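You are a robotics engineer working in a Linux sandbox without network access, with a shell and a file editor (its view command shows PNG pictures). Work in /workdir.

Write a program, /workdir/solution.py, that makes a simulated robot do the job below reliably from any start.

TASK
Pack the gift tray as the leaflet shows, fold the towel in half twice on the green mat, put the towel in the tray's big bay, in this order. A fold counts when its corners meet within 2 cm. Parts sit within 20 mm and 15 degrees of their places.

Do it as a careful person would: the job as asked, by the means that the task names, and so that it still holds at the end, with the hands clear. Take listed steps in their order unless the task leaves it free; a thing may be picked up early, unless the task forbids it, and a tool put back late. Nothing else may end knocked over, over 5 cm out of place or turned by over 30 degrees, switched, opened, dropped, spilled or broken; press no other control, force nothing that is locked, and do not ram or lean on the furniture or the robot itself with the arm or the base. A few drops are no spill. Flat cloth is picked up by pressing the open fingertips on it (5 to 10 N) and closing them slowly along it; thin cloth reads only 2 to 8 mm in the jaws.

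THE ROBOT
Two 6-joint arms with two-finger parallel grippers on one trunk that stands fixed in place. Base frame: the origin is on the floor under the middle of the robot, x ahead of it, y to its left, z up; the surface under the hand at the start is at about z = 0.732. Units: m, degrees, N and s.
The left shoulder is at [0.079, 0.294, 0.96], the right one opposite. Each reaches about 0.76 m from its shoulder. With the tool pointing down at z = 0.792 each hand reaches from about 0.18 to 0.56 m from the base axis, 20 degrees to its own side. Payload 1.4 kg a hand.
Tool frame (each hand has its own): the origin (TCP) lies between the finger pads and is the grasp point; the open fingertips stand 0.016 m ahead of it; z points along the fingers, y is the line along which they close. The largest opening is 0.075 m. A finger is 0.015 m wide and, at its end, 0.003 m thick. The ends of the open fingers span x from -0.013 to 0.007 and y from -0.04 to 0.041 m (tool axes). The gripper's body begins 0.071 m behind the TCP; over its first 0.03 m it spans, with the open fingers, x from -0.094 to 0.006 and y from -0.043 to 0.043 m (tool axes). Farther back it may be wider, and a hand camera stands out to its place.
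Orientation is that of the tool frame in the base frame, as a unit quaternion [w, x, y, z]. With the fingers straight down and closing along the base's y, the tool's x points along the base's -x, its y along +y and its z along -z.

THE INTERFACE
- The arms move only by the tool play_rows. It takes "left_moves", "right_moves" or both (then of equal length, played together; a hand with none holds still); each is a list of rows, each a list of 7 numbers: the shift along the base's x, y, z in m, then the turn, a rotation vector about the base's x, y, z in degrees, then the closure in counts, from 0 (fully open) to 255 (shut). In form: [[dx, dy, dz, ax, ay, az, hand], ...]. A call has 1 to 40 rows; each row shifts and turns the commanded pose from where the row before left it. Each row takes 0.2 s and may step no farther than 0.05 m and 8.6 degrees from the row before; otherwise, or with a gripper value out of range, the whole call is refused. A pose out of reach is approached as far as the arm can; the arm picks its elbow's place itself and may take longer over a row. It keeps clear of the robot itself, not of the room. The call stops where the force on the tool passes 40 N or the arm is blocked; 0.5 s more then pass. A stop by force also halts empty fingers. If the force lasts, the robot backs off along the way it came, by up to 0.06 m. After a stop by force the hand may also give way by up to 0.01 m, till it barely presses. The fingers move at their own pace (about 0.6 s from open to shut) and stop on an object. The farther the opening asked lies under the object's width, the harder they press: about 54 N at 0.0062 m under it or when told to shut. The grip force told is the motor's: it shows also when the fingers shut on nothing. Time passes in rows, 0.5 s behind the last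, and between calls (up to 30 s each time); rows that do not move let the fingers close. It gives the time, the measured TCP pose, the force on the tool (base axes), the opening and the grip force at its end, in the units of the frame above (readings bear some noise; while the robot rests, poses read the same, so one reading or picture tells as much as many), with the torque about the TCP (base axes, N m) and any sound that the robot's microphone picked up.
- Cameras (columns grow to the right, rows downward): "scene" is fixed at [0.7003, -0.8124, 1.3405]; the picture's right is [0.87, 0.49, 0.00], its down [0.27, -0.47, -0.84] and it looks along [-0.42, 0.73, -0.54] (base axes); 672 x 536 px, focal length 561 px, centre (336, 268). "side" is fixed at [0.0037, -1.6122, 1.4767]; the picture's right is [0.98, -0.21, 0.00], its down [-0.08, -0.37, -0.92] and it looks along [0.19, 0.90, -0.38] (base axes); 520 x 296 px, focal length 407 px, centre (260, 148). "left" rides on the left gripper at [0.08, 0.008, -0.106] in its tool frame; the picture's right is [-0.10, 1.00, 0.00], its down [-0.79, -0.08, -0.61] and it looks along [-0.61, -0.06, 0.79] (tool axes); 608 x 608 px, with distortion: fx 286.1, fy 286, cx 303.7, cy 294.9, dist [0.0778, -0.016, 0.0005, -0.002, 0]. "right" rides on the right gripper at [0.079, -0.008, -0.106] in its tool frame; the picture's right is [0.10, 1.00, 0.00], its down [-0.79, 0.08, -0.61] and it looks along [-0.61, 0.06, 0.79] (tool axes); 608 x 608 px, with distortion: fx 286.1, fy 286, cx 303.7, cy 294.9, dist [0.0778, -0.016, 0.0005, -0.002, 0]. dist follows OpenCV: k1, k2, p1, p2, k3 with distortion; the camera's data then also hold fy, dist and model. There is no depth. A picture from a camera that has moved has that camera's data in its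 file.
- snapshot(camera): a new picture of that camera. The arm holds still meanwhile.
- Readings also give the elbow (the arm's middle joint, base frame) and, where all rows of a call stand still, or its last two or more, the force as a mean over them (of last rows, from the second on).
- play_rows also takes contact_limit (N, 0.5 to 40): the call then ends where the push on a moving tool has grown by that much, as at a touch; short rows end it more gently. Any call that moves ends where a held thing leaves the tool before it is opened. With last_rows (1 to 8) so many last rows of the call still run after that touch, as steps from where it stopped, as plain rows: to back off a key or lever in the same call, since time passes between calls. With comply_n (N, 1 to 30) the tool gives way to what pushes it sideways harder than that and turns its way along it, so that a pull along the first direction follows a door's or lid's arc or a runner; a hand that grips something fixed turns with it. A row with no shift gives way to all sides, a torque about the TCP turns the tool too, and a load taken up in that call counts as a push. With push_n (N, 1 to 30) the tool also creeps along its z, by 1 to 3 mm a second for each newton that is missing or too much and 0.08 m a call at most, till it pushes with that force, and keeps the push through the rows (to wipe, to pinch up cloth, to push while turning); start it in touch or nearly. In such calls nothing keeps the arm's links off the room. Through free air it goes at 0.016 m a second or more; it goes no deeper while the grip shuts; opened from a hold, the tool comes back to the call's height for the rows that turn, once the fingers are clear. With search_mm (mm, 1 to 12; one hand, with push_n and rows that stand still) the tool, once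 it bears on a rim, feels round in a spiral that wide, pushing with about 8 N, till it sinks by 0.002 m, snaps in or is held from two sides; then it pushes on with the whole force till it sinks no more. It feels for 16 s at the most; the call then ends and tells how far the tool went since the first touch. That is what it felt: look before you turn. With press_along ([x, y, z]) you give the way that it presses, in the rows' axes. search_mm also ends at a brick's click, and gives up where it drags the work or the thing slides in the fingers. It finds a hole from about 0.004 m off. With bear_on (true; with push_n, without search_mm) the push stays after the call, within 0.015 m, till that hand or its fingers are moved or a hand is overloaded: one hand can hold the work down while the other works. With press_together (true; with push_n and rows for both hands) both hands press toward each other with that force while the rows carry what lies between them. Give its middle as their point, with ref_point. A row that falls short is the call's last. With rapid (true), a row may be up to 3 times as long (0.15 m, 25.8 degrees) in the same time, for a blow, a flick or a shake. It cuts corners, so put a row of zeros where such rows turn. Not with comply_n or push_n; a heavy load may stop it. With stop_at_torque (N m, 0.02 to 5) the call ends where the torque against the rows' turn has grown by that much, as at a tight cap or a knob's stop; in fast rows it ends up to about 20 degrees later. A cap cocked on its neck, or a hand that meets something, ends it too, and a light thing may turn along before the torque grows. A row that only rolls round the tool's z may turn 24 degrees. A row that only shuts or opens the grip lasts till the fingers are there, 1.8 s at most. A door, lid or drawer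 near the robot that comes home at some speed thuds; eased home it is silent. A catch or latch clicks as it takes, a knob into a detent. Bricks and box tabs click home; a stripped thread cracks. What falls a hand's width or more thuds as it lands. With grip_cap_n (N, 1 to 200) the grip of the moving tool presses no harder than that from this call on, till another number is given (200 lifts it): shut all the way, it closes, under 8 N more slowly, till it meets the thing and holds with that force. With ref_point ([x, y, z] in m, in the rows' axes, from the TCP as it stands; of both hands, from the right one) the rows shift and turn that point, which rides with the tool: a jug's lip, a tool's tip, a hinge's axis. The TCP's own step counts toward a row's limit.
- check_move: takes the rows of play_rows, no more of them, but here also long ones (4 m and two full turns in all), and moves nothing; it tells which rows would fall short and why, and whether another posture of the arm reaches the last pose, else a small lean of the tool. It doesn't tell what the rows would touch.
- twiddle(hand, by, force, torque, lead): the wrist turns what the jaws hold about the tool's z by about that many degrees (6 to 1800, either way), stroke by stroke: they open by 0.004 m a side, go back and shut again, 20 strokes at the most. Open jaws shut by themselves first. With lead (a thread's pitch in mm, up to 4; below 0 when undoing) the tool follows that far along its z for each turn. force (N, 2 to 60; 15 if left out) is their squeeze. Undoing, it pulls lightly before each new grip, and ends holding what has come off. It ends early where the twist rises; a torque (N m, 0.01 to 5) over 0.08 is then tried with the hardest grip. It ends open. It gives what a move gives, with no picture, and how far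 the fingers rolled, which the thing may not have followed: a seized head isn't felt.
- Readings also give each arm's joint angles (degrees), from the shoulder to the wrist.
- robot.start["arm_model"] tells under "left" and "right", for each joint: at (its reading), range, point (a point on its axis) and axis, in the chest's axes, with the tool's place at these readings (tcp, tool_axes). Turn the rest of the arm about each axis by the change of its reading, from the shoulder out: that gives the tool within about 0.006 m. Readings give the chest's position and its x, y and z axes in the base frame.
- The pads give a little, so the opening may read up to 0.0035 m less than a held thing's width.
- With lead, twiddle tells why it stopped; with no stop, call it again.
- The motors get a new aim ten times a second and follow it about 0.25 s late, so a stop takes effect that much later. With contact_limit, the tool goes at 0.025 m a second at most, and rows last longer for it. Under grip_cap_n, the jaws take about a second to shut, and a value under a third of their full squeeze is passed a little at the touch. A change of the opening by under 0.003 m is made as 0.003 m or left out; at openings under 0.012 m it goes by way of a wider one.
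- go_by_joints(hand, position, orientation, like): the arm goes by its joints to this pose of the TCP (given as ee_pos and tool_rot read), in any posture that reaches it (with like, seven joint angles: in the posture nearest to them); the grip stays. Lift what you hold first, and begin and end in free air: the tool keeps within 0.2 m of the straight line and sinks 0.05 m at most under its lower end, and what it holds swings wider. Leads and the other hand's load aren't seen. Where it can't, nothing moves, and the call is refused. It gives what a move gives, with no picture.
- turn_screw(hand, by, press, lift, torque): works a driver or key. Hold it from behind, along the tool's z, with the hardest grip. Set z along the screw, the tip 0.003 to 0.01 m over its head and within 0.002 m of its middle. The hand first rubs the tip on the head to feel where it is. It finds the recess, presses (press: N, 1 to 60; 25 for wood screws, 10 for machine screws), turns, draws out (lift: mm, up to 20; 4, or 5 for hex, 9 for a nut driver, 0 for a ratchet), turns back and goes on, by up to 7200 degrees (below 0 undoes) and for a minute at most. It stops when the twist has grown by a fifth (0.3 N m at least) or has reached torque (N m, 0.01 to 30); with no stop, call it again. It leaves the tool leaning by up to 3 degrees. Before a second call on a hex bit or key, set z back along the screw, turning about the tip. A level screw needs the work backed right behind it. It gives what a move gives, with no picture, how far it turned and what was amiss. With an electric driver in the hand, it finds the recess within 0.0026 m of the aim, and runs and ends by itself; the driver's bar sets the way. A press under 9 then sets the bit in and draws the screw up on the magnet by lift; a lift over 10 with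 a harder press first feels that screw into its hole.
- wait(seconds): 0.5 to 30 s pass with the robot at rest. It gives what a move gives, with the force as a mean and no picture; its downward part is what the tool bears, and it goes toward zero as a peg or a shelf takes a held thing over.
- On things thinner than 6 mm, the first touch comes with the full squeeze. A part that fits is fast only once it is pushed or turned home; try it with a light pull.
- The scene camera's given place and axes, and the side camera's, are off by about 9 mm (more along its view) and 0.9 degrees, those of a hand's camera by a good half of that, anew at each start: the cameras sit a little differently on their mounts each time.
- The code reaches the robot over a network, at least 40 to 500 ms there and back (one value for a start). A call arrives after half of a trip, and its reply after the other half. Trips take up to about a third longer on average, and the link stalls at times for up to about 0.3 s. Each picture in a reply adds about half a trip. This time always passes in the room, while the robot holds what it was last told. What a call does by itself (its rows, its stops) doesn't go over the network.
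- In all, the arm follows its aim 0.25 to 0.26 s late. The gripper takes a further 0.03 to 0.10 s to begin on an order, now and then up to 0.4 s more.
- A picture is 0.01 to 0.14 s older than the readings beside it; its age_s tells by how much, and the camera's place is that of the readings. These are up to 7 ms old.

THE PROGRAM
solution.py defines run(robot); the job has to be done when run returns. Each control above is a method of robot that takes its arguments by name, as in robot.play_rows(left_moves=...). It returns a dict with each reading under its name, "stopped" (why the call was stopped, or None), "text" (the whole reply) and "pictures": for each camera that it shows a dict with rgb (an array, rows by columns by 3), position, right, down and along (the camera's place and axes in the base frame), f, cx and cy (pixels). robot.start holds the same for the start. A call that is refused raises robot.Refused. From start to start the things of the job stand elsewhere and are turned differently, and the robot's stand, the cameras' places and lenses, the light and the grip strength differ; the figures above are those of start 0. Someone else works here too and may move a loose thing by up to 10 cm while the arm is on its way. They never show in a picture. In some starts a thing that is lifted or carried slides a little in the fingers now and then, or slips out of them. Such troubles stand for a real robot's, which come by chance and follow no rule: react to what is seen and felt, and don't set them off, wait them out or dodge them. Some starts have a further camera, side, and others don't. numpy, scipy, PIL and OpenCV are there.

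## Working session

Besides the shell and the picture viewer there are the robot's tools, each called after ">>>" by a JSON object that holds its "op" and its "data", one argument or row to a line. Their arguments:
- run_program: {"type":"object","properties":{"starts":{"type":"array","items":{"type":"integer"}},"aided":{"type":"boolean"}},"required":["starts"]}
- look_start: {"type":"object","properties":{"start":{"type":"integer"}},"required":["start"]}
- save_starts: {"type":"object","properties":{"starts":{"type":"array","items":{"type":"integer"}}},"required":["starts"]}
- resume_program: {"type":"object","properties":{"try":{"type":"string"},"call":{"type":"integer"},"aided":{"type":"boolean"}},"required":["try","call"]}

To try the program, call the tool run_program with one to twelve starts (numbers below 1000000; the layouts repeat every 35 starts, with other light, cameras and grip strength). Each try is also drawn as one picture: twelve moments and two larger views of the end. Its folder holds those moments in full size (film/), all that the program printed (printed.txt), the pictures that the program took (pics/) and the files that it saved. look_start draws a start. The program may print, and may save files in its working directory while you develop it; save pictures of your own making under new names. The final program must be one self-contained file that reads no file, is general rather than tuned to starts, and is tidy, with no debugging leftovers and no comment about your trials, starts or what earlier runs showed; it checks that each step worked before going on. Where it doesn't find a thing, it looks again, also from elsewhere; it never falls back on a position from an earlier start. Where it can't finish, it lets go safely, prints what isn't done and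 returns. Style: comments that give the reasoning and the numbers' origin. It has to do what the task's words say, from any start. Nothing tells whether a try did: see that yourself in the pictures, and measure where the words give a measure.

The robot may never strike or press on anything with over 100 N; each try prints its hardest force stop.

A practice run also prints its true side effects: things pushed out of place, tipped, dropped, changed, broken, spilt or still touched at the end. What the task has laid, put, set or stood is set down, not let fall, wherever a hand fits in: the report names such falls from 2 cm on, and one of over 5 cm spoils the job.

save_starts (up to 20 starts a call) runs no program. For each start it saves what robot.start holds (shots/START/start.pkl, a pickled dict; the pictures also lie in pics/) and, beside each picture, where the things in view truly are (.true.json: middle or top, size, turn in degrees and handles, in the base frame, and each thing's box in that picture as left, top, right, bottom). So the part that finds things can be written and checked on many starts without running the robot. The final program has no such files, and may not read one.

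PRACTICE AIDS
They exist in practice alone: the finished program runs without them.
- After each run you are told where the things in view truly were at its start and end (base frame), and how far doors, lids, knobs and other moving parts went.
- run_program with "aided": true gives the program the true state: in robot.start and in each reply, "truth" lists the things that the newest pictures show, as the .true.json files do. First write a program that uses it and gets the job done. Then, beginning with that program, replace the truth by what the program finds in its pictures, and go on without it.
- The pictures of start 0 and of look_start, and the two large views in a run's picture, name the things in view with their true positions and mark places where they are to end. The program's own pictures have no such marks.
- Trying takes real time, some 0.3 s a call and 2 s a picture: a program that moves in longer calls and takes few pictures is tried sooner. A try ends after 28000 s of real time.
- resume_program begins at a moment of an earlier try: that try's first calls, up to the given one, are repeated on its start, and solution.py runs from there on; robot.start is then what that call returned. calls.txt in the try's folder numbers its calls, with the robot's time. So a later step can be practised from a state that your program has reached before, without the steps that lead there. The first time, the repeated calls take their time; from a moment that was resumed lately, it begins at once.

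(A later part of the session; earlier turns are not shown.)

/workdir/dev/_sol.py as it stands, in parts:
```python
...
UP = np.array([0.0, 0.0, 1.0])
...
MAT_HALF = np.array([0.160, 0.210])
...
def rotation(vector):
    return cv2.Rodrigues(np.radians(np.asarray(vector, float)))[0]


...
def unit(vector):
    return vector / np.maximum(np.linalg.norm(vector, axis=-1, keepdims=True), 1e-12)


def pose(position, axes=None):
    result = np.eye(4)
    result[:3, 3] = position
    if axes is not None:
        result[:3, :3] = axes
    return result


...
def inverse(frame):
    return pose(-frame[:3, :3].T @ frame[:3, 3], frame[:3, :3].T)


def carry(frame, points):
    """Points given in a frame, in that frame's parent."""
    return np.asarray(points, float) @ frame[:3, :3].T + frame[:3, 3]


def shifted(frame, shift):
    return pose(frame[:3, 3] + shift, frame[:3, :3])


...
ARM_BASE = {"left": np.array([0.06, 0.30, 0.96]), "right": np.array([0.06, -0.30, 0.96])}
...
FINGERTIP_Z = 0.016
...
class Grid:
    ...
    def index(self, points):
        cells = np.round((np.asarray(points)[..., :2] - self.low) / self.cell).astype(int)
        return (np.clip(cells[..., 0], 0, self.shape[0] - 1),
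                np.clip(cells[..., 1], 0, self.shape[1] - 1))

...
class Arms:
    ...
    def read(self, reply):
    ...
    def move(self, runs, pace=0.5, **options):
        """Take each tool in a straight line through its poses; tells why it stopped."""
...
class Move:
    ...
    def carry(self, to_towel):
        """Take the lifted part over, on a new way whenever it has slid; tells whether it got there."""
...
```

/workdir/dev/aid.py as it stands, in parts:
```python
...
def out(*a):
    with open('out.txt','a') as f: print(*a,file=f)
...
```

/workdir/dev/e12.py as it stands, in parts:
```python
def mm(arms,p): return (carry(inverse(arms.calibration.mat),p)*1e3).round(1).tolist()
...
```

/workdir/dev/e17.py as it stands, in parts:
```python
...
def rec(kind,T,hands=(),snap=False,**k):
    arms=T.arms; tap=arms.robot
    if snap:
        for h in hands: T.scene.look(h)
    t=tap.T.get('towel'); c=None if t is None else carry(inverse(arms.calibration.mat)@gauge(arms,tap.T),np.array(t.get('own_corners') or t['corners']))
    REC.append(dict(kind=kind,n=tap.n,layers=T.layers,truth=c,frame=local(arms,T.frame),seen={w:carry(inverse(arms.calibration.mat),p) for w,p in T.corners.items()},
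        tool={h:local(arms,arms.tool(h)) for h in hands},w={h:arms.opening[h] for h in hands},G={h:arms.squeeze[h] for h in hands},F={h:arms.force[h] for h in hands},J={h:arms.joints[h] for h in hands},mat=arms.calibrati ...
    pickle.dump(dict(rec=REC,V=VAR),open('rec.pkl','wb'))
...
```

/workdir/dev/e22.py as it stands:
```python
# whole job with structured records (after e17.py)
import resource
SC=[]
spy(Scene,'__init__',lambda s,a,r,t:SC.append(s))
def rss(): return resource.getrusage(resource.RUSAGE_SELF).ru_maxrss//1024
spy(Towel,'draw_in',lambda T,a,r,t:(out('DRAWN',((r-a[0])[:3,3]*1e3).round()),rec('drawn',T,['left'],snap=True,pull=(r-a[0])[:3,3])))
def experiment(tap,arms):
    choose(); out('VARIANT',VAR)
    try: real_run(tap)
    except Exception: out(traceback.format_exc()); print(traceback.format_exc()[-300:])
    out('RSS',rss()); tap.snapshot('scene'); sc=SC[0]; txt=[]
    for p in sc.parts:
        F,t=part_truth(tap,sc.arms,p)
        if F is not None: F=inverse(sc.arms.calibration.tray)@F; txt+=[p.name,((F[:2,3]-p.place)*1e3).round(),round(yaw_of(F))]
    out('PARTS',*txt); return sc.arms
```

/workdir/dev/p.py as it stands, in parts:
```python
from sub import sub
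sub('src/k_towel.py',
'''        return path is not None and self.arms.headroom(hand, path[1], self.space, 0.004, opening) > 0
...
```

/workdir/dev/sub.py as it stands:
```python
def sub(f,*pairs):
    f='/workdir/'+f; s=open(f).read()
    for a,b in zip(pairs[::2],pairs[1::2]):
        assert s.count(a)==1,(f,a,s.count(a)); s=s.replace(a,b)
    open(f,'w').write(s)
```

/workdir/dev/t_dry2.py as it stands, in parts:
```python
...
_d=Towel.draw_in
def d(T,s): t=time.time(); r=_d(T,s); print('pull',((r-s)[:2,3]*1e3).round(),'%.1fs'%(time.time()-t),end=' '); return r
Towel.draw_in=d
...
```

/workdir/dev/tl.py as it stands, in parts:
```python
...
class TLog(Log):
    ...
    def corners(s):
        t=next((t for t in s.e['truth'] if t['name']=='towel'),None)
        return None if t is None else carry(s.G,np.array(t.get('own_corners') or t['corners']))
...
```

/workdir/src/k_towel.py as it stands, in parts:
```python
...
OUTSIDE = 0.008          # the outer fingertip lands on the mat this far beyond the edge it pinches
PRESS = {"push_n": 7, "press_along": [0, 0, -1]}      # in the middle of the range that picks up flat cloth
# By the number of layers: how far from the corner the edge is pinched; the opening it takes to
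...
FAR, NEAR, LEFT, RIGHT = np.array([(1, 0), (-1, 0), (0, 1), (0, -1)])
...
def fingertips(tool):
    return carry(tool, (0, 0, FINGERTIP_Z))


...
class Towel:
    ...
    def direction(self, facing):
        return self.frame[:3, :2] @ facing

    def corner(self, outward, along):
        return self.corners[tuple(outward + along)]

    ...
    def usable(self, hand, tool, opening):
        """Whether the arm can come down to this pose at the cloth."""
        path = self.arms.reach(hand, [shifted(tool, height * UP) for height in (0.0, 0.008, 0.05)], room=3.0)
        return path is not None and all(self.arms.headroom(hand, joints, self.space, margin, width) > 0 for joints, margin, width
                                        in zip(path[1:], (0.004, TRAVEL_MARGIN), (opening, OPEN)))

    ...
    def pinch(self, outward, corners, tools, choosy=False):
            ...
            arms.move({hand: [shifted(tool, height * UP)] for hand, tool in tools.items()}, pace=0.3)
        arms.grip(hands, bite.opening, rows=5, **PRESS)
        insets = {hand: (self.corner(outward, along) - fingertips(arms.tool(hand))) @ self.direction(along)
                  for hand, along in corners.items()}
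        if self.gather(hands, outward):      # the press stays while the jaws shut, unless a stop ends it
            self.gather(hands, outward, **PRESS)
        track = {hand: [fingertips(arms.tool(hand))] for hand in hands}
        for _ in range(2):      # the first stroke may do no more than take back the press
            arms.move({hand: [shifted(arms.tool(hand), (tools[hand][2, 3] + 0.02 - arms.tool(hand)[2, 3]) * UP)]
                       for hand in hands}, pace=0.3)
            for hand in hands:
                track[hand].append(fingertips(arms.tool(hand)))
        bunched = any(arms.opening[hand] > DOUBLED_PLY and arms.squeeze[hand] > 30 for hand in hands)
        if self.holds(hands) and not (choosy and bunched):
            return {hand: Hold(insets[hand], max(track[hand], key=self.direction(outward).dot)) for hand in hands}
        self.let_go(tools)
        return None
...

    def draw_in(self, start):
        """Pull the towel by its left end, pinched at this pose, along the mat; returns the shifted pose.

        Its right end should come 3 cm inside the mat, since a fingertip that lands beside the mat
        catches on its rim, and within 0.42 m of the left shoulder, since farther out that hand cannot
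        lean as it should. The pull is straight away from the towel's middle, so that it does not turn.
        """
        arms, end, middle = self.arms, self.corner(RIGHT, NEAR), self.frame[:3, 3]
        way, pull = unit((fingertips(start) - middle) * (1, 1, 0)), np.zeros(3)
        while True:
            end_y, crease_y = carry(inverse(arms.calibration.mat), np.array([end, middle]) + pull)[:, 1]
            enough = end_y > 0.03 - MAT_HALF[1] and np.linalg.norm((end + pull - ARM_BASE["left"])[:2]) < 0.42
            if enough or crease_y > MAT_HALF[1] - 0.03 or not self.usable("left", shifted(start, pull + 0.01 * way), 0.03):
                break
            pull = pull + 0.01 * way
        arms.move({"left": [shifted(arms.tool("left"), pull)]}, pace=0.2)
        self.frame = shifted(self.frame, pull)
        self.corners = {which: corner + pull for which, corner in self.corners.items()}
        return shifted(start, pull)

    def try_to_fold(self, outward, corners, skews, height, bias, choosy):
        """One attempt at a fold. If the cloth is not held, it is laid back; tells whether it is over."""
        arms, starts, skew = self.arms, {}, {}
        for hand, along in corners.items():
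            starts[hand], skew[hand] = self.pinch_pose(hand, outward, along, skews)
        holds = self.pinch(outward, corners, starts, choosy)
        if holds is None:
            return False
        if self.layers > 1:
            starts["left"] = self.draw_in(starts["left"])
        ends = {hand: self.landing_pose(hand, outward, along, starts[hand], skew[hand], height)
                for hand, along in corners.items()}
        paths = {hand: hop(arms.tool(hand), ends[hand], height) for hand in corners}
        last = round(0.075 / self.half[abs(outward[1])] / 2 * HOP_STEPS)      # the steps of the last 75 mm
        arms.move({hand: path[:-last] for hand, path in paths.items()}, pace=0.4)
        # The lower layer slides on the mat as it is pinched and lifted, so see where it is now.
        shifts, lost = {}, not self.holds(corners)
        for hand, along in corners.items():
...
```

```bash
cd /workdir/dev && python3 - <<'E'
from sub import sub
s=open('/workdir/src/k_towel.py').read(); a=s.index('    def draw_in('); b=s.index('    def try_to_fold(')
s=s[:a]+'''    def draw_in(self):
        """Pull the towel along the mat by its pinched left end; returns the pose for laying it back.

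        Its right end should come 3 cm inside the mat, since a fingertip that lands beside the mat
        catches on its rim, and within 0.43 m of the left shoulder, since farther out that hand cannot
        lean as it should. The pull is straight away from the towel's middle, so that it does not turn.
        """
        arms, tools = self.arms, [shifted(self.arms.tool("left"), -LIFT * UP)]
        step = 0.01 * unit((fingertips(tools[0]) - self.frame[:3, 3]) * (1, 1, 0))
        while True:
            end = self.corner(RIGHT, NEAR)
            end_y, crease_y = carry(inverse(arms.calibration.mat), [end, self.frame[:3, 3]])[:, 1]
            enough = end_y > 0.03 - MAT_HALF[1] and np.linalg.norm((end - ARM_BASE["left"])[:2]) < 0.43
            # Close to the robot, the hand has to tilt back.
            turns = (rotation(back * self.direction(LEFT)) @ tools[-1][:3, :3] for back in (0, 2, 4, 6))
            options = (pose(fingertips(tools[-1]) + step - FINGERTIP_Z * axes[:, 2], axes) for axes in turns)
            tool = next((tool for tool in options if self.usable("left", tool, 0.03)), None)
            if enough or crease_y > MAT_HALF[1] - 0.03 or tool is None:
                break
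            tools.append(tool)
            self.frame = shifted(self.frame, step)
            self.corners = {which: corner + step for which, corner in self.corners.items()}
        arms.move({"left": [shifted(tool, LIFT * UP) for tool in tools]}, pace=0.2)
        return tools[-1]

'''+s[b:]
open('/workdir/src/k_towel.py','w').write(s)
sub('src/k_towel.py','self.draw_in(starts["left"])','self.draw_in()',
'(tools[hand][2, 3] + 0.02 - arms','(tools[hand][2, 3] + LIFT - arms',
'PRESS = {','LIFT = 0.020             # a pinched edge is first lifted this far\nPRESS = {')
sub('dev/e22.py',"(out('DRAWN',((r-a[0])[:3,3]*1e3).round()),rec('drawn',T,['left'],snap=True,pull=(r-a[0])[:3,3]))","(out('DRAWN',mm(T.arms,fingertips(r))),rec('drawn',T,['left'],snap=True))")
sub('dev/t_dry2.py',"def d(T,s): t=time.time(); r=_d(T,s); print('pull',((r-s)[:2,3]*1e3).round(),","def d(T): t=time.time(); s=T.frame; r=_d(T); print('pull',((T.frame-s)[:2,3]*1e3).round(),'tilt%d'%np.degrees(np.arcsin(-r[2,0])),")
E
python3 t_dry2.py 0 8 34 11 3 1 2 12 18 7 26 5 21 19 23
```

```text
0 [345. -65.] pull [-23.  97.] tilt-4 0.0s b4 t4 J73 stow t0 [ 31.  22. 139.  14.  80.  28.] ok 113 2s
8 [345. -65.] pull [-23.  97.] tilt-4 0.0s b4 t4 J73 stow t0 [ 31.  22. 139.  14.  80.  28.] ok 113 2s
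34 [345. -15.] pull [-28. 117.] tilt-22 0.0s b-14 t0 J62 stow t0 [ 43.  27. 130.  16.  81.  40.] ok 113 2s
11 [345.  35.] pull [-16.  68.] tilt-16 0.0s b-14 t0 J60 stow t0 [ 41.  29. 128.  17.  81.  38.] ok 113 2s
3 [345. 135.] pull [-7. 29.] tilt-12 0.0s b-14 t0 J82 stow t0 [ 48.  36. 114.  23.  82.  45.] ok 113 2s
1 [395. -65.] pull [-36. 176.] tilt-2 0.0s b-14 t0 J55 stow t0 [ 39.  33. 120.  21.  81.  36.] ok 113 2s
2 [395. -15.] pull [-28. 137.] tilt-2 0.0s b-14 t4 J62 stow t4 [ 41.  33. 120.  18.  84.  37.] ok 113 2s
12 [395. 135.] pull [-6. 29.] tilt3 0.0s b-14 t8 J77 stow t8 [ 45.  37. 111.  19.  87.  41.] ok 113 1s
18 [445. -65.] pull [-40. 196.] tilt7 0.0s b-14 t8 J59 stow t8 [ 39.  36. 114.  18.  86.  35.] ok 113 1s
7 [445. -15.] pull [-33. 157.] tilt7 0.0s b-14 t8 J62 stow t8 [ 40.  38. 110.  20.  86.  36.] ok 113 1s
26 [445.  35.] pull [-25. 117.] tilt7 0.0s b-14 t8 J64 stow t8 [ 40.  40. 106.  22.  86.  36.] ok 113 2s
5 [445.  85.] pull [-15.  68.] tilt7 0.0s b-14 t8 J61 stow t8 [ 39.  41. 103.  23.  86.  35.] ok 113 2s
21 [495. -15.] pull [-39. 186.] tilt7 0.0s b-14 t8 J59 stow t8 [39. 46. 93. 28. 86. 35.] ok 113 2s
19 [495.  35.] pull [-31. 147.] tilt7 0.0s b-14 t8 J61 stow t8 [39. 49. 89. 30. 86. 36.] ok 113 2s
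23 [495.  85.] pull [-23. 108.] tilt7 0.0s b-14 t8 J62 stow t8 [40. 51. 84. 32. 86. 36.] ok 113 2s
```

```bash
cd /workdir/dev && python3 - <<'E'
from sub import sub
sub('src/k_towel.py','for back in (0, 2, 4, 6))','for back in range(0, 13, 2))')
E
python3 t_dry2.py 0 34 11 && cd .. && python3 dev/build.py aid.py spy.py e12.py e17.py e22.py && python3 -c "import ast;ast.parse(open('solution.py').read())"
```

```text
0 [345. -65.] pull [-37. 156.] tilt-24 0.0s b-14 t0 J59 stow t0 [ 42.  25. 134.  14.  81.  39.] ok 113 2s
34 [345. -15.] pull [-28. 117.] tilt-22 0.0s b-14 t0 J62 stow t0 [ 43.  27. 130.  16.  81.  40.] ok 113 2s
11 [345.  35.] pull [-16.  68.] tilt-16 0.0s b-14 t0 J60 stow t0 [ 41.  29. 128.  17.  81.  38.] ok 113 3s
```

>>> {"op": "run_program", "data": {
  "starts": [31,43,52,50,25,29,21,18,0,11],
  "aided": true
}}

```text
start 31: the program ran to its end; ended at 791 s after 391 calls; force stops 0; side effects: none; picture: runs/041_start31/film.png
truly, at the start (base frame, m): blue left-foot slide middle [0.406, 0.374, 0.761], turned 72.0 degrees; blue right-foot slide middle [0.402, 0.245, 0.761], turned -96.0 degrees; soap bar middle [0.619, 0.229, 0.743], turned 155.0 degrees; nail brush middle [0.714, 0.404, 0.743], turned -24.0 degrees; bubble bath middle [0.535, 0.255, 0.766], turned -85.0 degrees; towel middle [0.445, -0.014, 0.735], its own corners [[0.32, -0.217, 0.735], [0.582, -0.201, 0.736], [0.564, 0.181, 0.735], [0.302, 0.165, 0.735]], 100% lying open; green mat top [0.445, -0.015, 0.732], turned -90.0 degrees; tray's big bay top [0.445, -0.35, 0.735], turned -90.0 degrees
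truly, at the end (base frame, m): blue left-foot slide middle [0.416, -0.492, 0.766], turned -92.0 degrees; blue right-foot slide middle [0.418, -0.575, 0.766], turned -89.0 degrees; soap bar middle [0.548, -0.477, 0.748], turned 87.0 degrees; nail brush middle [0.545, -0.549, 0.748], turned -90.0 degrees; bubble bath middle [0.548, -0.599, 0.771], turned 171.0 degrees; towel middle [0.447, -0.355, 0.748], its own corners [[0.542, -0.408, 0.738], [0.551, -0.408, 0.744], [0.548, -0.403, 0.75], [0.542, -0.405, 0.758]], 26% lying open; green mat top [0.445, -0.015, 0.732], turned -90.0 degrees; tray's big bay top [0.445, -0.349, 0.735], turned -90.0 degrees; gift tray middle [0.445, -0.439, 0.748], turned -90.0 degrees; small grey right-foot slide middle [0.505, -0.717, 0.761], turned 93.0 degrees

start 43: the program did not end by itself; ended at 236 s after 131 calls; force stops 0; side effects: none; picture: runs/041_start43/film.png
truly, at the start (base frame, m): blue left-foot slide middle [0.284, 0.321, 0.761], turned 87.0 degrees; blue right-foot slide middle [0.272, 0.201, 0.761], turned -81.0 degrees; soap bar middle [0.454, 0.225, 0.743], turned -102.0 degrees; nail brush middle [0.459, 0.33, 0.743], turned 126.0 degrees; bubble bath middle [0.559, 0.279, 0.766], turned -118.0 degrees; towel middle [0.345, -0.064, 0.735], its own corners [[0.22, -0.267, 0.735], [0.482, -0.25, 0.736], [0.464, 0.131, 0.735], [0.202, 0.115, 0.735]], 100% lying open; green mat top [0.345, -0.065, 0.732], turned -90.0 degrees; tray's big bay top [0.345, -0.4, 0.735], turned -90.0 degrees; leaflet middle [0.652, -0.179, 0.863], turned -94.0 degrees
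truly, at the end (base frame, m): blue left-foot slide middle [0.317, -0.543, 0.766], turned -91.0 degrees; blue right-foot slide middle [0.316, -0.626, 0.766], turned -89.0 degrees; soap bar middle [0.454, 0.225, 0.743], turned -102.0 degrees; nail brush middle [0.459, 0.33, 0.743], turned 126.0 degrees; bubble bath middle [0.559, 0.279, 0.766], turned -118.0 degrees; towel middle [0.345, -0.064, 0.735], its own corners [[0.22, -0.267, 0.735], [0.482, -0.25, 0.736], [0.464, 0.131, 0.735], [0.202, 0.115, 0.735]], 100% lying open; green mat top [0.345, -0.065, 0.732], turned -90.0 degrees; tray's big bay top [0.345, -0.4, 0.735], turned -90.0 degrees; gift tray middle [0.345, -0.49, 0.748], turned -90.0 degrees; small grey right-foot slide middle [0.405, -0.767, 0.761], turned 93.0 degrees; yellow tie head middle [0.29, -0.901, 0.737], turned -101.0 degrees; small yellow left-foot slide middle [0.402, -0.956, 0.762], turned 90.0 degrees

start 52: the program ran to its end; ended at 685 s after 383 calls; force stops 0; side effects: none; picture: runs/041_start52/film.png
truly, at the start (base frame, m): blue left-foot slide middle [0.311, 0.377, 0.761], turned 94.0 degrees; blue right-foot slide middle [0.312, 0.257, 0.761], turned -103.0 degrees; soap bar middle [0.677, 0.281, 0.743], turned 113.0 degrees; nail brush middle [0.533, 0.341, 0.743], turned 100.0 degrees; bubble bath middle [0.458, 0.278, 0.766], turned -155.0 degrees; towel middle [0.395, -0.014, 0.735], its own corners [[0.27, -0.217, 0.735], [0.532, -0.2, 0.736], [0.514, 0.181, 0.735], [0.252, 0.165, 0.735]], 100% lying open; green mat top [0.395, -0.015, 0.732], turned -90.0 degrees; tray's big bay top [0.395, -0.35, 0.735], turned -90.0 degrees; gift tray middle [0.395, -0.44, 0.748], turned -90.0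 degrees; leaflet middle [0.717, -0.256, 0.863], turned -85.0 degrees
truly, at the end (base frame, m): blue left-foot slide middle [0.362, -0.489, 0.766], turned -89.0 degrees; blue right-foot slide middle [0.365, -0.572, 0.766], turned -90.0 degrees; soap bar middle [0.494, -0.484, 0.748], turned 91.0 degrees; nail brush middle [0.494, -0.544, 0.748], turned -89.0 degrees; bubble bath middle [0.497, -0.595, 0.771], turned 105.0 degrees; towel middle [0.398, -0.35, 0.748], its own corners [[0.489, -0.414, 0.738], [0.5, -0.407, 0.744], [0.494, -0.406, 0.75], [0.493, -0.389, 0.758]], 26% lying open; green mat top [0.395, -0.015, 0.732], turned -90.0 degrees; tray's big bay top [0.394, -0.35, 0.735], turned -90.0 degrees; gift tray middle [0.394, -0.44, 0.748], turned -90.0 degrees; small grey right-foot slide middle [0.455, -0.717, 0.761], turned 93.0 degrees

start 50: the program ran to its end; ended at 766 s after 377 calls; force stops 0; side effects: none; picture: runs/041_start50/film.png
truly, at the start (base frame, m): blue left-foot slide middle [0.364, 0.379, 0.761], turned 74.0 degrees; blue right-foot slide middle [0.385, 0.25, 0.761], turned -92.0 degrees; soap bar middle [0.551, 0.414, 0.743], turned 110.0 degrees; nail brush middle [0.642, 0.278, 0.743], turned 24.0 degrees; bubble bath middle [0.663, 0.185, 0.766], turned 13.0 degrees; towel middle [0.445, -0.014, 0.735], its own corners [[0.32, -0.217, 0.735], [0.582, -0.201, 0.736], [0.564, 0.181, 0.735], [0.302, 0.165, 0.735]], 100% lying open; green mat top [0.445, -0.015, 0.732], turned -90.0 degrees; tray's big bay top [0.445, -0.35, 0.735], turned -90.0 degrees; gift tray middle [0.445, -0.44, 0.748], turned -90.0 degrees
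truly, at the end (base frame, m): blue left-foot slide middle [0.414, -0.49, 0.766], turned -91.0 degrees; blue right-foot slide middle [0.414, -0.572, 0.766], turned -90.0 degrees; soap bar middle [0.55, -0.478, 0.748], turned 87.0 degrees; nail brush middle [0.545, -0.549, 0.748], turned -92.0 degrees; bubble bath middle [0.547, -0.599, 0.771], turned -87.0 degrees; towel middle [0.453, -0.351, 0.748], its own corners [[0.543, -0.417, 0.738], [0.553, -0.41, 0.743], [0.548, -0.405, 0.749], [0.544, -0.405, 0.758]], 26% lying open; green mat top [0.445, -0.015, 0.732], turned -90.0 degrees; tray's big bay top [0.445, -0.35, 0.735], turned -90.0 degrees; gift tray middle [0.445, -0.44, 0.748], turned -90.0 degrees; small grey right-foot slide middle [0.505, -0.717, 0.761], turned 93.0 degrees

start 25: the program ran to its end; ended at 569 s after 292 calls; force stops 0; side effects: none; picture: runs/041_start25/film.png
truly, at the start (base frame, m): blue left-foot slide middle [0.415, 0.348, 0.761], turned 84.0 degrees; blue right-foot slide middle [0.442, 0.204, 0.761], turned -92.0 degrees; soap bar middle [0.669, 0.177, 0.743], turned -6.0 degrees; nail brush middle [0.578, 0.324, 0.743], turned -62.0 degrees; bubble bath middle [0.65, 0.267, 0.766], turned 36.0 degrees; towel middle [0.445, -0.064, 0.735], its own corners [[0.32, -0.267, 0.735], [0.582, -0.251, 0.736], [0.564, 0.131, 0.735], [0.302, 0.115, 0.735]], 100% lying open; green mat top [0.445, -0.065, 0.732], turned -90.0 degrees; tray's big bay top [0.445, -0.4, 0.735], turned -90.0 degrees
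truly, at the end (base frame, m): blue left-foot slide middle [0.416, -0.542, 0.766], turned -92.0 degrees; blue right-foot slide middle [0.413, -0.624, 0.766], turned -89.0 degrees; soap bar middle [0.548, -0.527, 0.748], turned -96.0 degrees; nail brush middle [0.544, -0.595, 0.748], turned -91.0 degrees; bubble bath middle [0.65, 0.267, 0.766], turned 36.0 degrees; towel middle [0.445, -0.064, 0.735], its own corners [[0.32, -0.267, 0.735], [0.582, -0.251, 0.736], [0.564, 0.131, 0.735], [0.302, 0.115, 0.735]], 100% lying open; green mat top [0.445, -0.065, 0.732], turned -90.0 degrees; tray's big bay top [0.445, -0.4, 0.735], turned -90.0 degrees; gift tray middle [0.445, -0.49, 0.748], turned -90.0 degrees
Stopped because the brush was not found. Not done: packing the brush, packing the bottle, checking the tray, the first fold, the second fold, putting the towel in the big bay.

start 29: the program ran to its end; ended at 731 s after 379 calls; force stops 0; side effects: none; picture: runs/041_start29/film.png
truly, at the start (base frame, m): blue left-foot slide middle [0.424, 0.435, 0.761], turned 112.0 degrees; blue right-foot slide middle [0.394, 0.294, 0.761], turned -92.0 degrees; soap bar middle [0.737, 0.288, 0.743], turned -66.0 degrees; nail brush middle [0.568, 0.322, 0.743], turned -164.0 degrees; bubble bath middle [0.645, 0.273, 0.766], turned -135.0 degrees; towel middle [0.445, 0.036, 0.735], its own corners [[0.32, -0.167, 0.735], [0.582, -0.151, 0.736], [0.564, 0.231, 0.735], [0.302, 0.215, 0.735]], 100% lying open; green mat top [0.445, 0.035, 0.732], turned -90.0 degrees; tray's big bay top [0.445, -0.3, 0.735], turned -90.0 degrees; gift tray middle [0.445, -0.39, 0.748], turned -90.0 degrees
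truly, at the end (base frame, m): blue left-foot slide middle [0.417, -0.441, 0.766], turned -90.0 degrees; blue right-foot slide middle [0.414, -0.523, 0.766], turned -92.0 degrees; soap bar middle [0.547, -0.429, 0.748], turned -92.0 degrees; nail brush middle [0.547, -0.499, 0.748], turned 90.0 degrees; bubble bath middle [0.548, -0.548, 0.771], turned 120.0 degrees; towel middle [0.443, -0.305, 0.748], its own corners [[0.53, -0.368, 0.738], [0.54, -0.369, 0.743], [0.537, -0.365, 0.749], [0.536, -0.364, 0.756]], 26% lying open; green mat top [0.445, 0.035, 0.732], turned -90.0 degrees; tray's big bay top [0.445, -0.3, 0.735], turned -90.0 degrees; gift tray middle [0.445, -0.39, 0.748], turned -90.0 degrees; small grey right-foot slide middle [0.505, -0.667, 0.761], turned 93.0 degrees

start 21: the program ran to its end; ended at 789 s after 403 calls; force stops 0; side effects: none; picture: runs/041_start21/film.png
truly, at the start (base frame, m): blue left-foot slide middle [0.415, 0.349, 0.761], turned 88.0 degrees; blue right-foot slide middle [0.435, 0.25, 0.761], turned -92.0 degrees; soap bar middle [0.756, 0.206, 0.743], turned -59.0 degrees; nail brush middle [0.648, 0.307, 0.743], turned 73.0 degrees; bubble bath middle [0.357, 0.434, 0.766], turned 175.0 degrees; towel middle [0.495, -0.014, 0.735], its own corners [[0.37, -0.217, 0.735], [0.632, -0.201, 0.736], [0.614, 0.181, 0.735], [0.352, 0.165, 0.735]], 100% lying open; green mat top [0.495, -0.015, 0.732], turned -90.0 degrees; tray's big bay top [0.495, -0.35, 0.735], turned -90.0 degrees; gift tray middle [0.495, -0.44, 0.748], turned -90.0 degrees
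truly, at the end (base frame, m): blue left-foot slide middle [0.465, -0.49, 0.766], turned -91.0 degrees; blue right-foot slide middle [0.468, -0.574, 0.766], turned -91.0 degrees; soap bar middle [0.598, -0.479, 0.748], turned -95.0 degrees; nail brush middle [0.597, -0.549, 0.748], turned 87.0 degrees; bubble bath middle [0.596, -0.598, 0.771], turned -9.0 degrees; towel middle [0.495, -0.36, 0.748], its own corners [[0.591, -0.415, 0.738], [0.601, -0.415, 0.743], [0.596, -0.403, 0.749], [0.591, -0.396, 0.755]], 27% lying open; green mat top [0.495, -0.015, 0.732], turned -90.0 degrees; tray's big bay top [0.495, -0.35, 0.735], turned -90.0 degrees; gift tray middle [0.495, -0.44, 0.748], turned -90.0 degrees

start 18: the program ran to its end; ended at 860 s after 388 calls; force stops 0; side effects: none; picture: runs/041_start18/film.png
truly, at the start (base frame, m): blue left-foot slide middle [0.394, 0.346, 0.761], turned 86.0 degrees; blue right-foot slide middle [0.356, 0.216, 0.761], turned -96.0 degrees; soap bar middle [0.546, 0.339, 0.743], turned -1.0 degrees; nail brush middle [0.614, 0.243, 0.743], turned -143.0 degrees; bubble bath middle [0.521, 0.237, 0.766], turned -169.0 degrees; towel middle [0.445, -0.064, 0.735], its own corners [[0.32, -0.267, 0.735], [0.582, -0.251, 0.736], [0.564, 0.131, 0.735], [0.302, 0.115, 0.735]], 100% lying open; green mat top [0.445, -0.065, 0.732], turned -90.0 degrees; tray's big bay top [0.445, -0.4, 0.735], turned -90.0 degrees
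truly, at the end (base frame, m): blue left-foot slide middle [0.417, -0.541, 0.766], turned -92.0 degrees; blue right-foot slide middle [0.416, -0.623, 0.766], turned -90.0 degrees; soap bar middle [0.548, -0.526, 0.748], turned -94.0 degrees; nail brush middle [0.545, -0.596, 0.748], turned 89.0 degrees; bubble bath middle [0.549, -0.646, 0.771], turned 88.0 degrees; towel middle [0.443, -0.406, 0.748], its own corners [[0.531, -0.466, 0.738], [0.541, -0.467, 0.742], [0.538, -0.457, 0.748], [0.539, -0.455, 0.755]], 27% lying open; green mat top [0.445, -0.065, 0.732], turned -90.0 degrees; tray's big bay top [0.445, -0.4, 0.735], turned -90.0 degrees; gift tray middle [0.445, -0.49, 0.748], turned -90.0 degrees

start 0: the program ran to its end; ended at 839 s after 455 calls; force stops 0; side effects: none; picture: runs/041_start0/film.png
truly, at the start (base frame, m): blue left-foot slide middle [0.274, 0.331, 0.761], turned 97.0 degrees; blue right-foot slide middle [0.293, 0.206, 0.761], turned -92.0 degrees; soap bar middle [0.548, 0.342, 0.743], turned 80.0 degrees; nail brush middle [0.415, 0.308, 0.743], turned -90.0 degrees; bubble bath middle [0.653, 0.123, 0.766], turned -3.0 degrees; towel middle [0.345, -0.064, 0.735], its own corners [[0.22, -0.267, 0.735], [0.482, -0.251, 0.736], [0.464, 0.131, 0.735], [0.202, 0.115, 0.735]], 100% lying open; green mat top [0.345, -0.065, 0.732], turned -90.0 degrees; tray's big bay top [0.345, -0.4, 0.735], turned -90.0 degrees; leaflet middle [0.66, -0.153, 0.863], turned -82.0 degrees; gift tray middle [0.345, -0.49, 0.748], turned -90.0 degrees
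truly, at the end (base frame, m): blue left-foot slide middle [0.314, -0.542, 0.766], turned -90.0 degrees; blue right-foot slide middle [0.316, -0.622, 0.766], turned -89.0 degrees; soap bar middle [0.445, -0.535, 0.748], turned -90.0 degrees; nail brush middle [0.446, -0.596, 0.748], turned 91.0 degrees; towel middle [0.341, -0.403, 0.754], its own corners [[0.32, -0.462, 0.738], [0.442, -0.441, 0.738], [0.416, -0.46, 0.752], [0.435, -0.446, 0.758]], 24% lying open; green mat top [0.345, -0.065, 0.732], turned -90.0 degrees; tray's big bay top [0.345, -0.4, 0.735], turned -90.0 degrees; gift tray middle [0.345, -0.49, 0.748], turned -90.0 degrees; small grey right-foot slide middle [0.405, -0.767, 0.761], turned 93.0 degrees

start 11: the program ran to its end; ended at 920 s after 404 calls; force stops 0; side effects: none; picture: runs/041_start11/film.png
truly, at the start (base frame, m): blue left-foot slide middle [0.257, 0.421, 0.761], turned 81.0 degrees; blue right-foot slide middle [0.264, 0.292, 0.761], turned -89.0 degrees; soap bar middle [0.614, 0.186, 0.743], turned -132.0 degrees; nail brush middle [0.473, 0.488, 0.743], turned 85.0 degrees; bubble bath middle [0.472, 0.283, 0.766], turned 113.0 degrees; towel middle [0.345, 0.036, 0.735], its own corners [[0.22, -0.167, 0.735], [0.482, -0.151, 0.736], [0.464, 0.231, 0.735], [0.202, 0.215, 0.735]], 100% lying open; green mat top [0.345, 0.035, 0.732], turned -90.0 degrees; tray's big bay top [0.345, -0.3, 0.735], turned -90.0 degrees; leaflet middle [0.634, -0.143, 0.863], turned -97.0 degrees; gift tray middle [0.345, -0.39, 0.748], turned -90.0 degrees
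truly, at the end (base frame, m): blue left-foot slide middle [0.316, -0.442, 0.766], turned -92.0 degrees; blue right-foot slide middle [0.319, -0.526, 0.766], turned -92.0 degrees; soap bar middle [0.447, -0.43, 0.748], turned 89.0 degrees; nail brush middle [0.445, -0.5, 0.748], turned -92.0 degrees; bubble bath middle [0.447, -0.55, 0.771], turned -13.0 degrees; towel middle [0.349, -0.296, 0.748], its own corners [[0.427, -0.364, 0.738], [0.448, -0.362, 0.74], [0.447, -0.358, 0.746], [0.44, -0.339, 0.754]], 28% lying open; green mat top [0.345, 0.035, 0.732], turned -90.0 degrees; tray's big bay top [0.345, -0.3, 0.735], turned -90.0 degrees; gift tray middle [0.345, -0.39, 0.748], turned -90.0 degrees; small grey right-foot slide middle [0.405, -0.667, 0.761], turned 93.0 degrees
```

```bash
cd /workdir; for s in 31 43 52 50 25 29 21 18 0 11; do echo "== $s"; grep -hE "^(F1|F2|FS|!|DRAWN|PARTS|RSS|Trace|FAILED|LOSE|SLID|PLAN NONE)" runs/041_start$s/out.txt | cut -c1-200; done; tail -5 runs/041_start43/out.txt; cat runs/041_start43/printed.txt | tail; ls runs/041_start43
```

```text
== 31
LOSE left slide [0.406 0.382 0.76 ]
FAILED approach left slide
SLID right slide (454,-8,773|1 t1) err [ 2 -1 -5] yaw -1 truetilt 0 q0.90 s0.94 w 0.0318
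LOSE brush [ 0.542 -0.542  0.747]
SLID bottle (455,-10,778|-39 t1) err [ 2 -3 -3] yaw -0 truetilt 0 q0.83 s0.98 w 0.0306
F1 [-3. -7.] [ -2. -12.]
DRAWN [-125.8, 315.2, 3.7]
F2 [[-3, -4], [1, -6], [3, -3]] 6
FS [[9, 0], [6, 5], [0, 3]] 9
RSS 622
PARTS left slide [ 1. -0.] -2 right slide [3. 3.] 1 soap [1. 4.] 87 brush [-2. -1.] -90 bottle [1. 2.] 171
== 43
SLID left slide (346,-57,772|80 t1) err [ 0  4 -2] yaw 0 truetilt 0 q0.80 s0.65 w 0.0318
SLID right slide (353,-64,771|0 t3) err [ 2  1 -7] yaw 1 truetilt 0 q0.99 s0.75 w 0.0322
SLID right slide (343,-64,769|0 t1) err [  2   1 -13] yaw 1 truetilt 3 q1.00 s0.80 w 0.0322
SLID right slide (339,-68,766|-5 t4) err [ 3 -1 -4] yaw -3 truetilt 2 q0.76 s0.98 w 0.0326
== 52
LOSE left slide [ 0.378 -0.01   0.767]
SLID right slide (413,-18,773|-1 t4) err [ 3 -1 -7] yaw 1 truetilt 1 q0.90 s0.95 w 0.033
SLID soap (681,280,759|113 t0) err [-1  3  1] yaw -0 truetilt 1 q0.80 s0.86 w 0.0592
SLID soap (406,-24,769|80 t1) err [ 2 -2  1] yaw -0 truetilt 1 q0.76 s0.91 w 0.0592
LOSE brush [ 0.504 -0.538  0.747]
F1 [ 0. -5.] [-11. -14.]
DRAWN [-116.9, 298.8, 5.2]
F2 [[0, -4], [-1, 0], [15, -2]] 16
FS [[11, 7], [5, 8], [4, 25]] 25
RSS 705
PARTS left slide [-3.  3.] 1 right slide [-0.  6.] 0 soap [-3. -3.] 91 brush [-3.  4.] -89 bottle [-0.  6.] 105
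== 50
SLID left slide (374,-4,754|81 t3) err [  3   8 -13] yaw 0 truetilt 1 q0.58 s0.98 w 0.0318
SLID left slide (402,-488,799|1 t3) err [ 2 -1 -2] yaw 1 truetilt 4 q0.91 s0.96 w 0.0318
SLID soap (533,414,759|110 t1) err [-1  1  0] yaw -1 truetilt 1 q0.92 s0.88 w 0.0592
SLID soap (434,-10,776|80 t6) err [-3  2  2] yaw -1 truetilt 0 q0.70 s0.86 w 0.0592
LOSE brush [ 0.541 -0.551  0.747]
F1 [-2. -4.] [ -3. -13.]
DRAWN [-126.3, 308.2, 4.0]
F2 [[-1, -4], [3, 0], [5, -1]] 7
FS [[10, 7], [5, 12], [1, 12]] 13
RSS 830
PARTS left slide [-2.  2.] -1 right slide [-2.  6.] 0 soap [2. 3.] 87 brush [-3. -1.] -92 bottle [-1.  2.] -87
== 25
SLID left slide (399,-16,816|81 t1) err [-1 -5 -2] yaw -0 truetilt 2 q0.96 s0.78 w 0.0323
SLID right slide (463,-61,773|0 t2) err [ 2  0 -7] yaw -0 truetilt 0 q0.79 s0.93 w 0.0314
SLID right slide (455,-64,761|0 t1) err [ 4  0 -5] yaw -0 truetilt 1 q0.49 s0.95 w 0.0314
LOSE brush [0.584 0.33  0.742]
FAILED approach brush
LOSE brush [ 0.548 -0.593  0.747]
RSS 446
PARTS left slide [0. 0.] -2 right slide [-3.  4.] 1 soap [0. 5.] -96 brush [-4.  4.] -91 bottle [102. 919.] 36
== 29
LOSE right slide [0.384 0.295 0.76 ]
FAILED approach right slide
SLID right slide (442,38,777|0 t4) err [ 1 -1 -3] yaw -0 truetilt 1 q0.75 s0.97 w 0.0319
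LOSE brush [ 0.53  -0.502  0.747]
F1 [-2. -9.] [ -4. -16.]
DRAWN [-124.2, 266.9, 3.0]
F2 [[-2, -8], [-2, -2], [3, -6]] 8
FS [[10, -1], [7, 3], [6, 4]] 10
RSS 512
PARTS left slide [2. 1.] 0 right slide [-1.  5.] -2 soap [-0.  2.] -92 brush [-0. -1.] 90 bottle [1. 3.] 120
== 21
SLID right slide (492,-11,764|-1 t6) err [-1  1 -4] yaw 1 truetilt 1 q0.92 s0.93 w 0.0319
PLAN NONE soap
LOSE soap [0.727 0.26  0.743]
SLID soap (711,252,753|111 t3) err [-4 -1  2] yaw -1 truetilt 2 q0.79 s0.88 w 0.0594
F1 [-1. -8.] [-11. -17.]
DRAWN [-135.5, 343.9, 2.4]
F2 [[-1, -7], [3, -6], [12, -5]] 13
FS [[10, 0], [5, 12], [0, 19]] 21
RSS 784
PARTS left slide [-0.  2.] -1 right slide [3. 4.] -1 soap [1. 2.] -95 brush [ 0. -1.] 87 bottle [-1.  3.] -9
== 18
SLID right slide (457,-60,778|1 t3) err [ 3  1 -4] yaw 0 truetilt 0 q0.89 s0.95 w 0.0323
F1 [-3. -5.] [ -6. -14.]
DRAWN [-139.5, 344.1, 3.8]
F2 [[-4, -6], [7, -5], [11, -7]] 15
FS [[10, -1], [7, 9], [8, 11]] 14
RSS 861
PARTS left slide [2. 1.] -2 right slide [1. 5.] 0 soap [1. 5.] -94 brush [-2.  2.] 89 bottle [2. 5.] 88
== 0
SLID left slide (317,-11,775|80 t0) err [-1  5 -2] yaw 1 truetilt 0 q1.06 s0.52 w 0.0316
SLID left slide (312,-24,762|80 t3) err [-2  3 -7] yaw 3 truetilt 1 q0.93 s0.95 w 0.0319
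SLID right slide (350,-69,775|-2 t4) err [ 0  2 -5] yaw -0 truetilt 0 q1.06 s0.85 w 0.0329
LOSE soap [0.543 0.237 0.778]
LOSE soap [ 0.408 -0.134  0.799]
LOSE bottle [ 0.343 -0.071  0.815]
F1 [-6. -7.] [-12. -15.]
DRAWN [-142.0, 314.6, 3.2]
F2 [[-6, -6], [-1, -4], [10, -5]] 16
!LEFT BEHIND
FS [[122, 21], [96, 2], [115, 16]] 124
RSS 856
PARTS left slide [-1. -0.] 0 right slide [1. 6.] 1 soap [-2. -4.] -90 brush [-1.  2.] 91 bottle [1. 3.] -100
== 11
LOSE left slide [0.25  0.421 0.76 ]
FAILED approach left slide
SLID right slide (341,39,764|19 t1) err [-1  0 -9] yaw 0 truetilt 2 q1.09 s0.87 w 0.0332
SLID right slide (309,-520,816|0 t3) err [-1  1  0] yaw 1 truetilt 2 q0.81 s0.95 w 0.0335
F1 [-5. -9.] [-25. -16.]
DRAWN [-141.4, 221.6, 4.6]
F2 [[-5, -9], [-4, -4], [22, 2]] 29
!LEFT BEHIND
FS [[21, 2], [20, 6], [13, 25]] 28
RSS 737
PARTS left slide [1. 0.] -2 right slide [4. 2.] -2 soap [-0.  1.] 89 brush [-2. -2.] -92 bottle [-0.  1.] -13
RECHECK right slide True (314,-628,735|0 t0) err [ 2 -1 -1] yaw -1 truetilt 0 q0.72 s1.00 
#129 t232.5 (355+1.1) 3  l [0.2895, 0.3098, 0.9716] [ -2  -5 110  69  90  -2] F [-1.4, -0.5, -2.1] w 0.075 0.1  
#130 t235.4 (356+2.7) 11  r [0.3162, -0.6156, 0.8941] [-51  27  90  48  92  11] F [-1.8, 1.5, -1.1] w 0.075 0.2  
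#131 snap right idx 39 (1.7)
INSPECTED right slide (313,-628,735|1 t0) err [ 1 -2 -1] yaw -0 truetilt 0 True
calls.txt
film
film.png
out.txt
pics
printed.txt
solution.py
```

```bash
cd /workdir/dev && python3 rc.py 123 041
```

```text
041_11 r o 32 tries 1 stop 1 tilt 8 bite 20 pz 1 Fz 6 cx 0 w 2.5 G 50 inj 13 seen -1 slide 8 slide2 -2 slide3 8 land 1 z 10 flap -2 res -5 resy -9 cz 15
041_29 r o 32 tries 1 stop 1 tilt 36 bite 22 pz 3 Fz 6 cx -1 w 2.1 G 53 inj 11 seen -2 slide 8 slide2 -1 slide3 -0 land -2 z 11 flap 0 res -2 resy -9 cz 12
041_0 r o 32 tries 1 stop 1 tilt 8 bite 20 pz 0 Fz 5 cx 1 w 2.5 G 51 inj 9 seen -0 slide 4 slide2 -2 slide3 6 land 2 z 10 flap 2 res -6 resy -7 cz 12
041_21 r o 32 tries 1 stop 0 tilt 45 bite 15 pz 4 Fz 6 cx 1 w 3.1 G 7 inj 15 seen -2 slide 17 slide2 -1 slide3 0 land 2 z 11 flap 3 res -1 resy -8 cz 10
041_52 r o 32 tries 1 stop 0 tilt 8 bite 23 pz -0 Fz 5 cx -1 w 2.5 G 57 inj 15 seen 0 slide 5 slide2 -1 slide3 0 land 4 z 11 flap 4 res 0 resy -5 cz 11
041_31 r o 32 tries 1 stop 0 tilt 32 bite 21 pz 3 Fz 4 cx -0 w 2.4 G 52 inj 13 seen -2 slide 8 slide2 -2 slide3 -0 land 2 z 11 flap 5 res -3 resy -7 cz 11
041_18 r o 32 tries 1 stop 1 tilt 32 bite 20 pz 3 Fz 4 cx -0 w 2.2 G 50 inj 12 seen -1 slide 9 slide2 -3 slide3 0 land 2 z 11 flap 5 res -3 resy -5 cz 12
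041_50 r o 32 tries 1 stop 0 tilt 32 bite 23 pz 2 Fz 6 cx 2 w 2.4 G 59 inj 13 seen -2 slide 8 slide2 -6 slide3 1 land 4 z 11 flap 5 res -2 resy -4 cz 11
  N 8 o 31.9±0.3(0.4) stop 0.5±0.5(-0.6) tilt 25.1±13.9(0.3) bite 20.6±2.4(0.1) pz 1.8±1.4(0.3) Fz 5.2±0.8(-0.5) cx 0.3±0.9(0.3) w 2.5±0.3(0.0) G 47.3±15.5(0.0) inj 12.6±1.9(0.3) seen -1.2±0.7(0.0) slide 8.4±3.6(0.1) slide2 -2.2±1.6(-0.5) slide3 1.9±3.0(-0.7) land 2.1±1.9(0.7) z 11.0±0.5(0.7) flap 2.9±2.4(1.0) res -2.8±1.9(0.4) resy -6.8±1.8(0.9) cz 11.8±1.4(-0.7)
041_31 l o 33 tries 1 stop 0 tilt 28 bite 19 pz 2 Fz 5 cx 1 w 2.1 G 52 inj 8 seen -1 slide 9 slide2 0 slide3 -0 land 8 z 12 flap 10 res -2 resy -12 cz 11
041_29 l o 32 tries 1 stop 1 tilt 16 bite 19 pz -0 Fz 5 cx -0 w 2.3 G 53 inj 9 seen -1 slide 7 slide2 1 slide3 -0 land 7 z 11 flap 11 res -4 resy -16 cz 8
041_50 l o 32 tries 1 stop 0 tilt 20 bite 18 pz -0 Fz 3 cx -0 w 2.0 G 59 inj 10 seen 1 slide 10 slide2 3 slide3 -1 land 8 z 12 flap 12 res -3 resy -13 cz 9
041_18 l o 32 tries 1 stop 1 tilt 32 bite 20 pz 3 Fz 4 cx -2 w 2.5 G 50 inj 10 seen -2 slide 9 slide2 -0 slide3 -1 land 8 z 12 flap 15 res -6 resy -14 cz 12
041_21 l o 32 tries 1 stop 0 tilt 44 bite 19 pz 4 Fz 7 cx 1 w 4.4 G 6 inj 17 seen -2 slide 19 slide2 -0 slide3 1 land 12 z 11 flap 22 res -11 resy -17 cz 11
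041_52 l o 32 tries 1 stop 0 tilt 8 bite 21 pz 2 Fz 5 cx 1 w 2.8 G 57 inj 23 seen -2 slide 22 slide2 0 slide3 0 land 14 z 10 flap 25 res -11 resy -14 cz 7
041_0 l o 32 tries 1 stop 1 tilt 8 bite 22 pz 0 Fz 5 cx 0 w 2.8 G 53 inj 24 seen -2 slide 22 slide2 -4 slide3 -0 land 20 z 12 flap 32 res -12 resy -15 cz 11
041_11 l o 32 tries 1 stop 1 tilt 8 bite 19 pz 0 Fz 6 cx 1 w 2.5 G 50 inj 11 seen -1 slide 11 slide2 0 slide3 -1 land 8 z 12 flap 34 res -25 resy -16 cz 9
  N 8 o 32.0±0.4(-0.7) stop 0.5±0.5(0.3) tilt 20.6±12.5(-0.5) bite 19.7±1.2(0.4) pz 1.3±1.5(-0.1) Fz 5.0±1.0(0.5) cx 0.3±1.1(0.3) w 2.7±0.7(0.4) G 47.8±15.9(-0.1) inj 13.9±6.0(0.7) seen -1.2±1.1(-0.4) slide 13.6±5.9(0.6) slide2 0.0±1.8(-0.6) slide3 -0.3±0.7(0.0) land 10.6±4.1(0.6) z 11.6±0.7(0.0) flap 20.1±8.8(1.0) res -9.2±7.0(-0.9) resy -14.6±1.6(-0.5) cz 9.8±1.6(-0.1)
041_0 {} tries 1 tilt -4 ltilt -0 lbank 16 bite 37 cy -17 w 6.5 slide 3 slide2 158 slide3 0 land 22 z 14 flap3 27 flap2 26 f1y -15 y1 -6 y2 -4 y3 -5 dx2 4 dx3 3 x1 -6 x2 -1 x3 10 z3 28 S 16
041_11 {} tries 1 tilt -16 ltilt -0 lbank 16 bite 38 cy -16 w 6.5 slide 3 slide2 67 slide3 -2 land 26 z 14 flap3 26 flap2 32 f1y -16 y1 -9 y2 -4 y3 2 dx2 6 dx3 7 x1 -5 x2 -4 x3 22 z3 27 S 29
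041_18 {} tries 1 tilt 8 ltilt 8 lbank 15 bite 36 cy -16 w 6.7 slide 2 slide2 196 slide3 0 land 22 z 14 flap3 29 flap2 27 f1y -14 y1 -6 y2 -5 y3 -7 dx2 7 dx3 5 x1 -4 x2 7 x3 11 z3 24 S 15
041_21 {} tries 1 tilt 8 ltilt 8 lbank 15 bite 36 cy -16 w 6.6 slide 2 slide2 193 slide3 -1 land 22 z 13 flap3 28 flap2 29 f1y -17 y1 -7 y2 -6 y3 -5 dx2 4 dx3 2 x1 -1 x2 3 x3 12 z3 24 S 13
041_29 {} tries 1 tilt 8 ltilt 8 lbank 15 bite 37 cy -15 w 6.5 slide 3 slide2 112 slide3 -1 land 19 z 13 flap3 26 flap2 22 f1y -16 y1 -8 y2 -2 y3 -6 dx2 1 dx3 2 x1 -2 x2 -2 x3 3 z3 25 S 8
041_31 {} tries 1 tilt 8 ltilt 8 lbank 15 bite 36 cy -16 w 6.6 slide 4 slide2 162 slide3 0 land 22 z 14 flap3 25 flap2 28 f1y -12 y1 -4 y2 -6 y3 -3 dx2 2 dx3 2 x1 -3 x2 1 x3 3 z3 24 S 6
041_50 {} tries 1 tilt 8 ltilt 8 lbank 15 bite 36 cy -15 w 6.4 slide 6 slide2 154 slide3 0 land 23 z 14 flap3 24 flap2 23 f1y -13 y1 -4 y2 0 y3 -1 dx2 1 dx3 0 x1 -1 x2 3 x3 5 z3 26 S 7
041_52 {} tries 1 tilt 8 ltilt 8 lbank 16 bite 37 cy -16 w 7.0 slide 3 slide2 143 slide3 -1 land 22 z 15 flap3 25 flap2 23 f1y -14 y1 -4 y2 0 y3 -2 dx2 -3 dx3 2 x1 0 x2 -1 x3 15 z3 27 S 16
  N 8 tilt 3.4±8.4(0.0) ltilt 6.1±3.6(-0.0) lbank 15.4±0.2(-0.2) bite 36.8±0.7(-0.2) cy -15.7±0.6(-0.4) w 6.6±0.2(0.1) slide 3.2±1.2(-0.8) slide2 148.1±39.6(0.5) slide3 -0.6±0.7(0.1) land 22.1±1.8(-0.1) z 13.9±0.5(-0.3) flap3 26.1±1.6(1.0) flap2 26.1±3.2(0.4) f1y -14.6±1.6(-0.5) y1 -6.0±1.8(-0.4) y2 -3.4±2.3(-0.6) y3 -3.4±2.8(-0.6) dx2 2.8±2.8(0.7) dx3 2.9±1.8(0.4) x1 -2.8±2.0(-0.3) x2 0.7±3.3(0.5) x3 10.1±6.1(0.2) z3 25.6±1.5(-0.4) S 13.8±7.0(0.2)
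041_0 o 75 tries 2 stop 1 bite 69 cy 8 w 9.6 flap -58 du1 125 du2 101 du3 114 dv1 12 dv2 2 dv3 3 u1 122 u2 96 u3 115 v1 21 v2 2 v3 16 z3 26 S0 14 S 124
041_11 o 26 tries 2 stop 1 bite 51 cy 3 w 11.2 flap 46 du1 20 du2 18 du3 26 dv1 -2 dv2 5 dv3 8 u1 21 u2 20 u3 13 v1 2 v2 6 v3 25 z3 22 S0 22 S 28
041_18 o 75 tries 1 stop 0 bite 61 cy 17 w 10.0 flap 54 du1 4 du2 2 du3 1 dv1 3 dv2 2 dv3 0 u1 10 u2 7 u3 8 v1 -1 v2 9 v3 11 z3 23 S0 15 S 14
041_21 o 75 tries 1 stop 0 bite 62 cy 17 w 11.2 flap 63 du1 3 du2 -1 du3 -5 dv1 1 dv2 9 dv3 7 u1 10 u2 5 u3 0 v1 0 v2 12 v3 19 z3 23 S0 13 S 21
041_29 o 75 tries 1 stop 0 bite 64 cy 15 w 10.3 flap 50 du1 2 du2 5 du3 0 dv1 1 dv2 5 dv3 1 u1 10 u2 7 u3 6 v1 -1 v2 3 v3 4 z3 24 S0 8 S 10
041_31 o 75 tries 1 stop 1 bite 63 cy 15 w 11.1 flap 62 du1 5 du2 0 du3 -3 dv1 3 dv2 4 dv3 -0 u1 9 u2 6 u3 0 v1 0 v2 5 v3 3 z3 26 S0 6 S 9
041_50 o 75 tries 1 stop 0 bite 65 cy 15 w 10.8 flap 64 du1 6 du2 5 du3 0 dv1 8 dv2 9 dv3 7 u1 10 u2 5 u3 1 v1 7 v2 12 v3 12 z3 26 S0 7 S 13
041_52 o 75 tries 1 stop 0 bite 65 cy 14 w 10.9 flap 60 du1 7 du2 5 du3 2 dv1 7 dv2 9 dv3 10 u1 11 u2 5 u3 4 v1 7 v2 8 v3 25 z3 26 S0 16 S 25
  N 8 o 68.9±16.1(0.0) tries 1.2±0.4(0.7) stop 0.4±0.5(0.6) bite 62.4±4.7(0.4) cy 13.1±4.6(-0.5) w 10.6±0.6(-0.6) flap 42.7±38.5(-1.0) du1 21.5±39.5(1.0) du2 16.9±32.3(1.0) du3 16.9±37.8(1.0) dv1 4.1±4.3(0.7) dv2 5.6±2.8(-0.5) dv3 4.5±3.7(-0.1) u1 25.4±36.7(1.0) u2 18.9±29.5(1.0) u3 18.4±36.8(1.0) v1 4.4±7.0(0.9) v2 7.1±3.6(-0.6) v3 14.4±7.9(0.2) z3 24.5±1.6(0.3) S0 12.7±5.1(0.2) S 30.6±35.8(1.0)
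```

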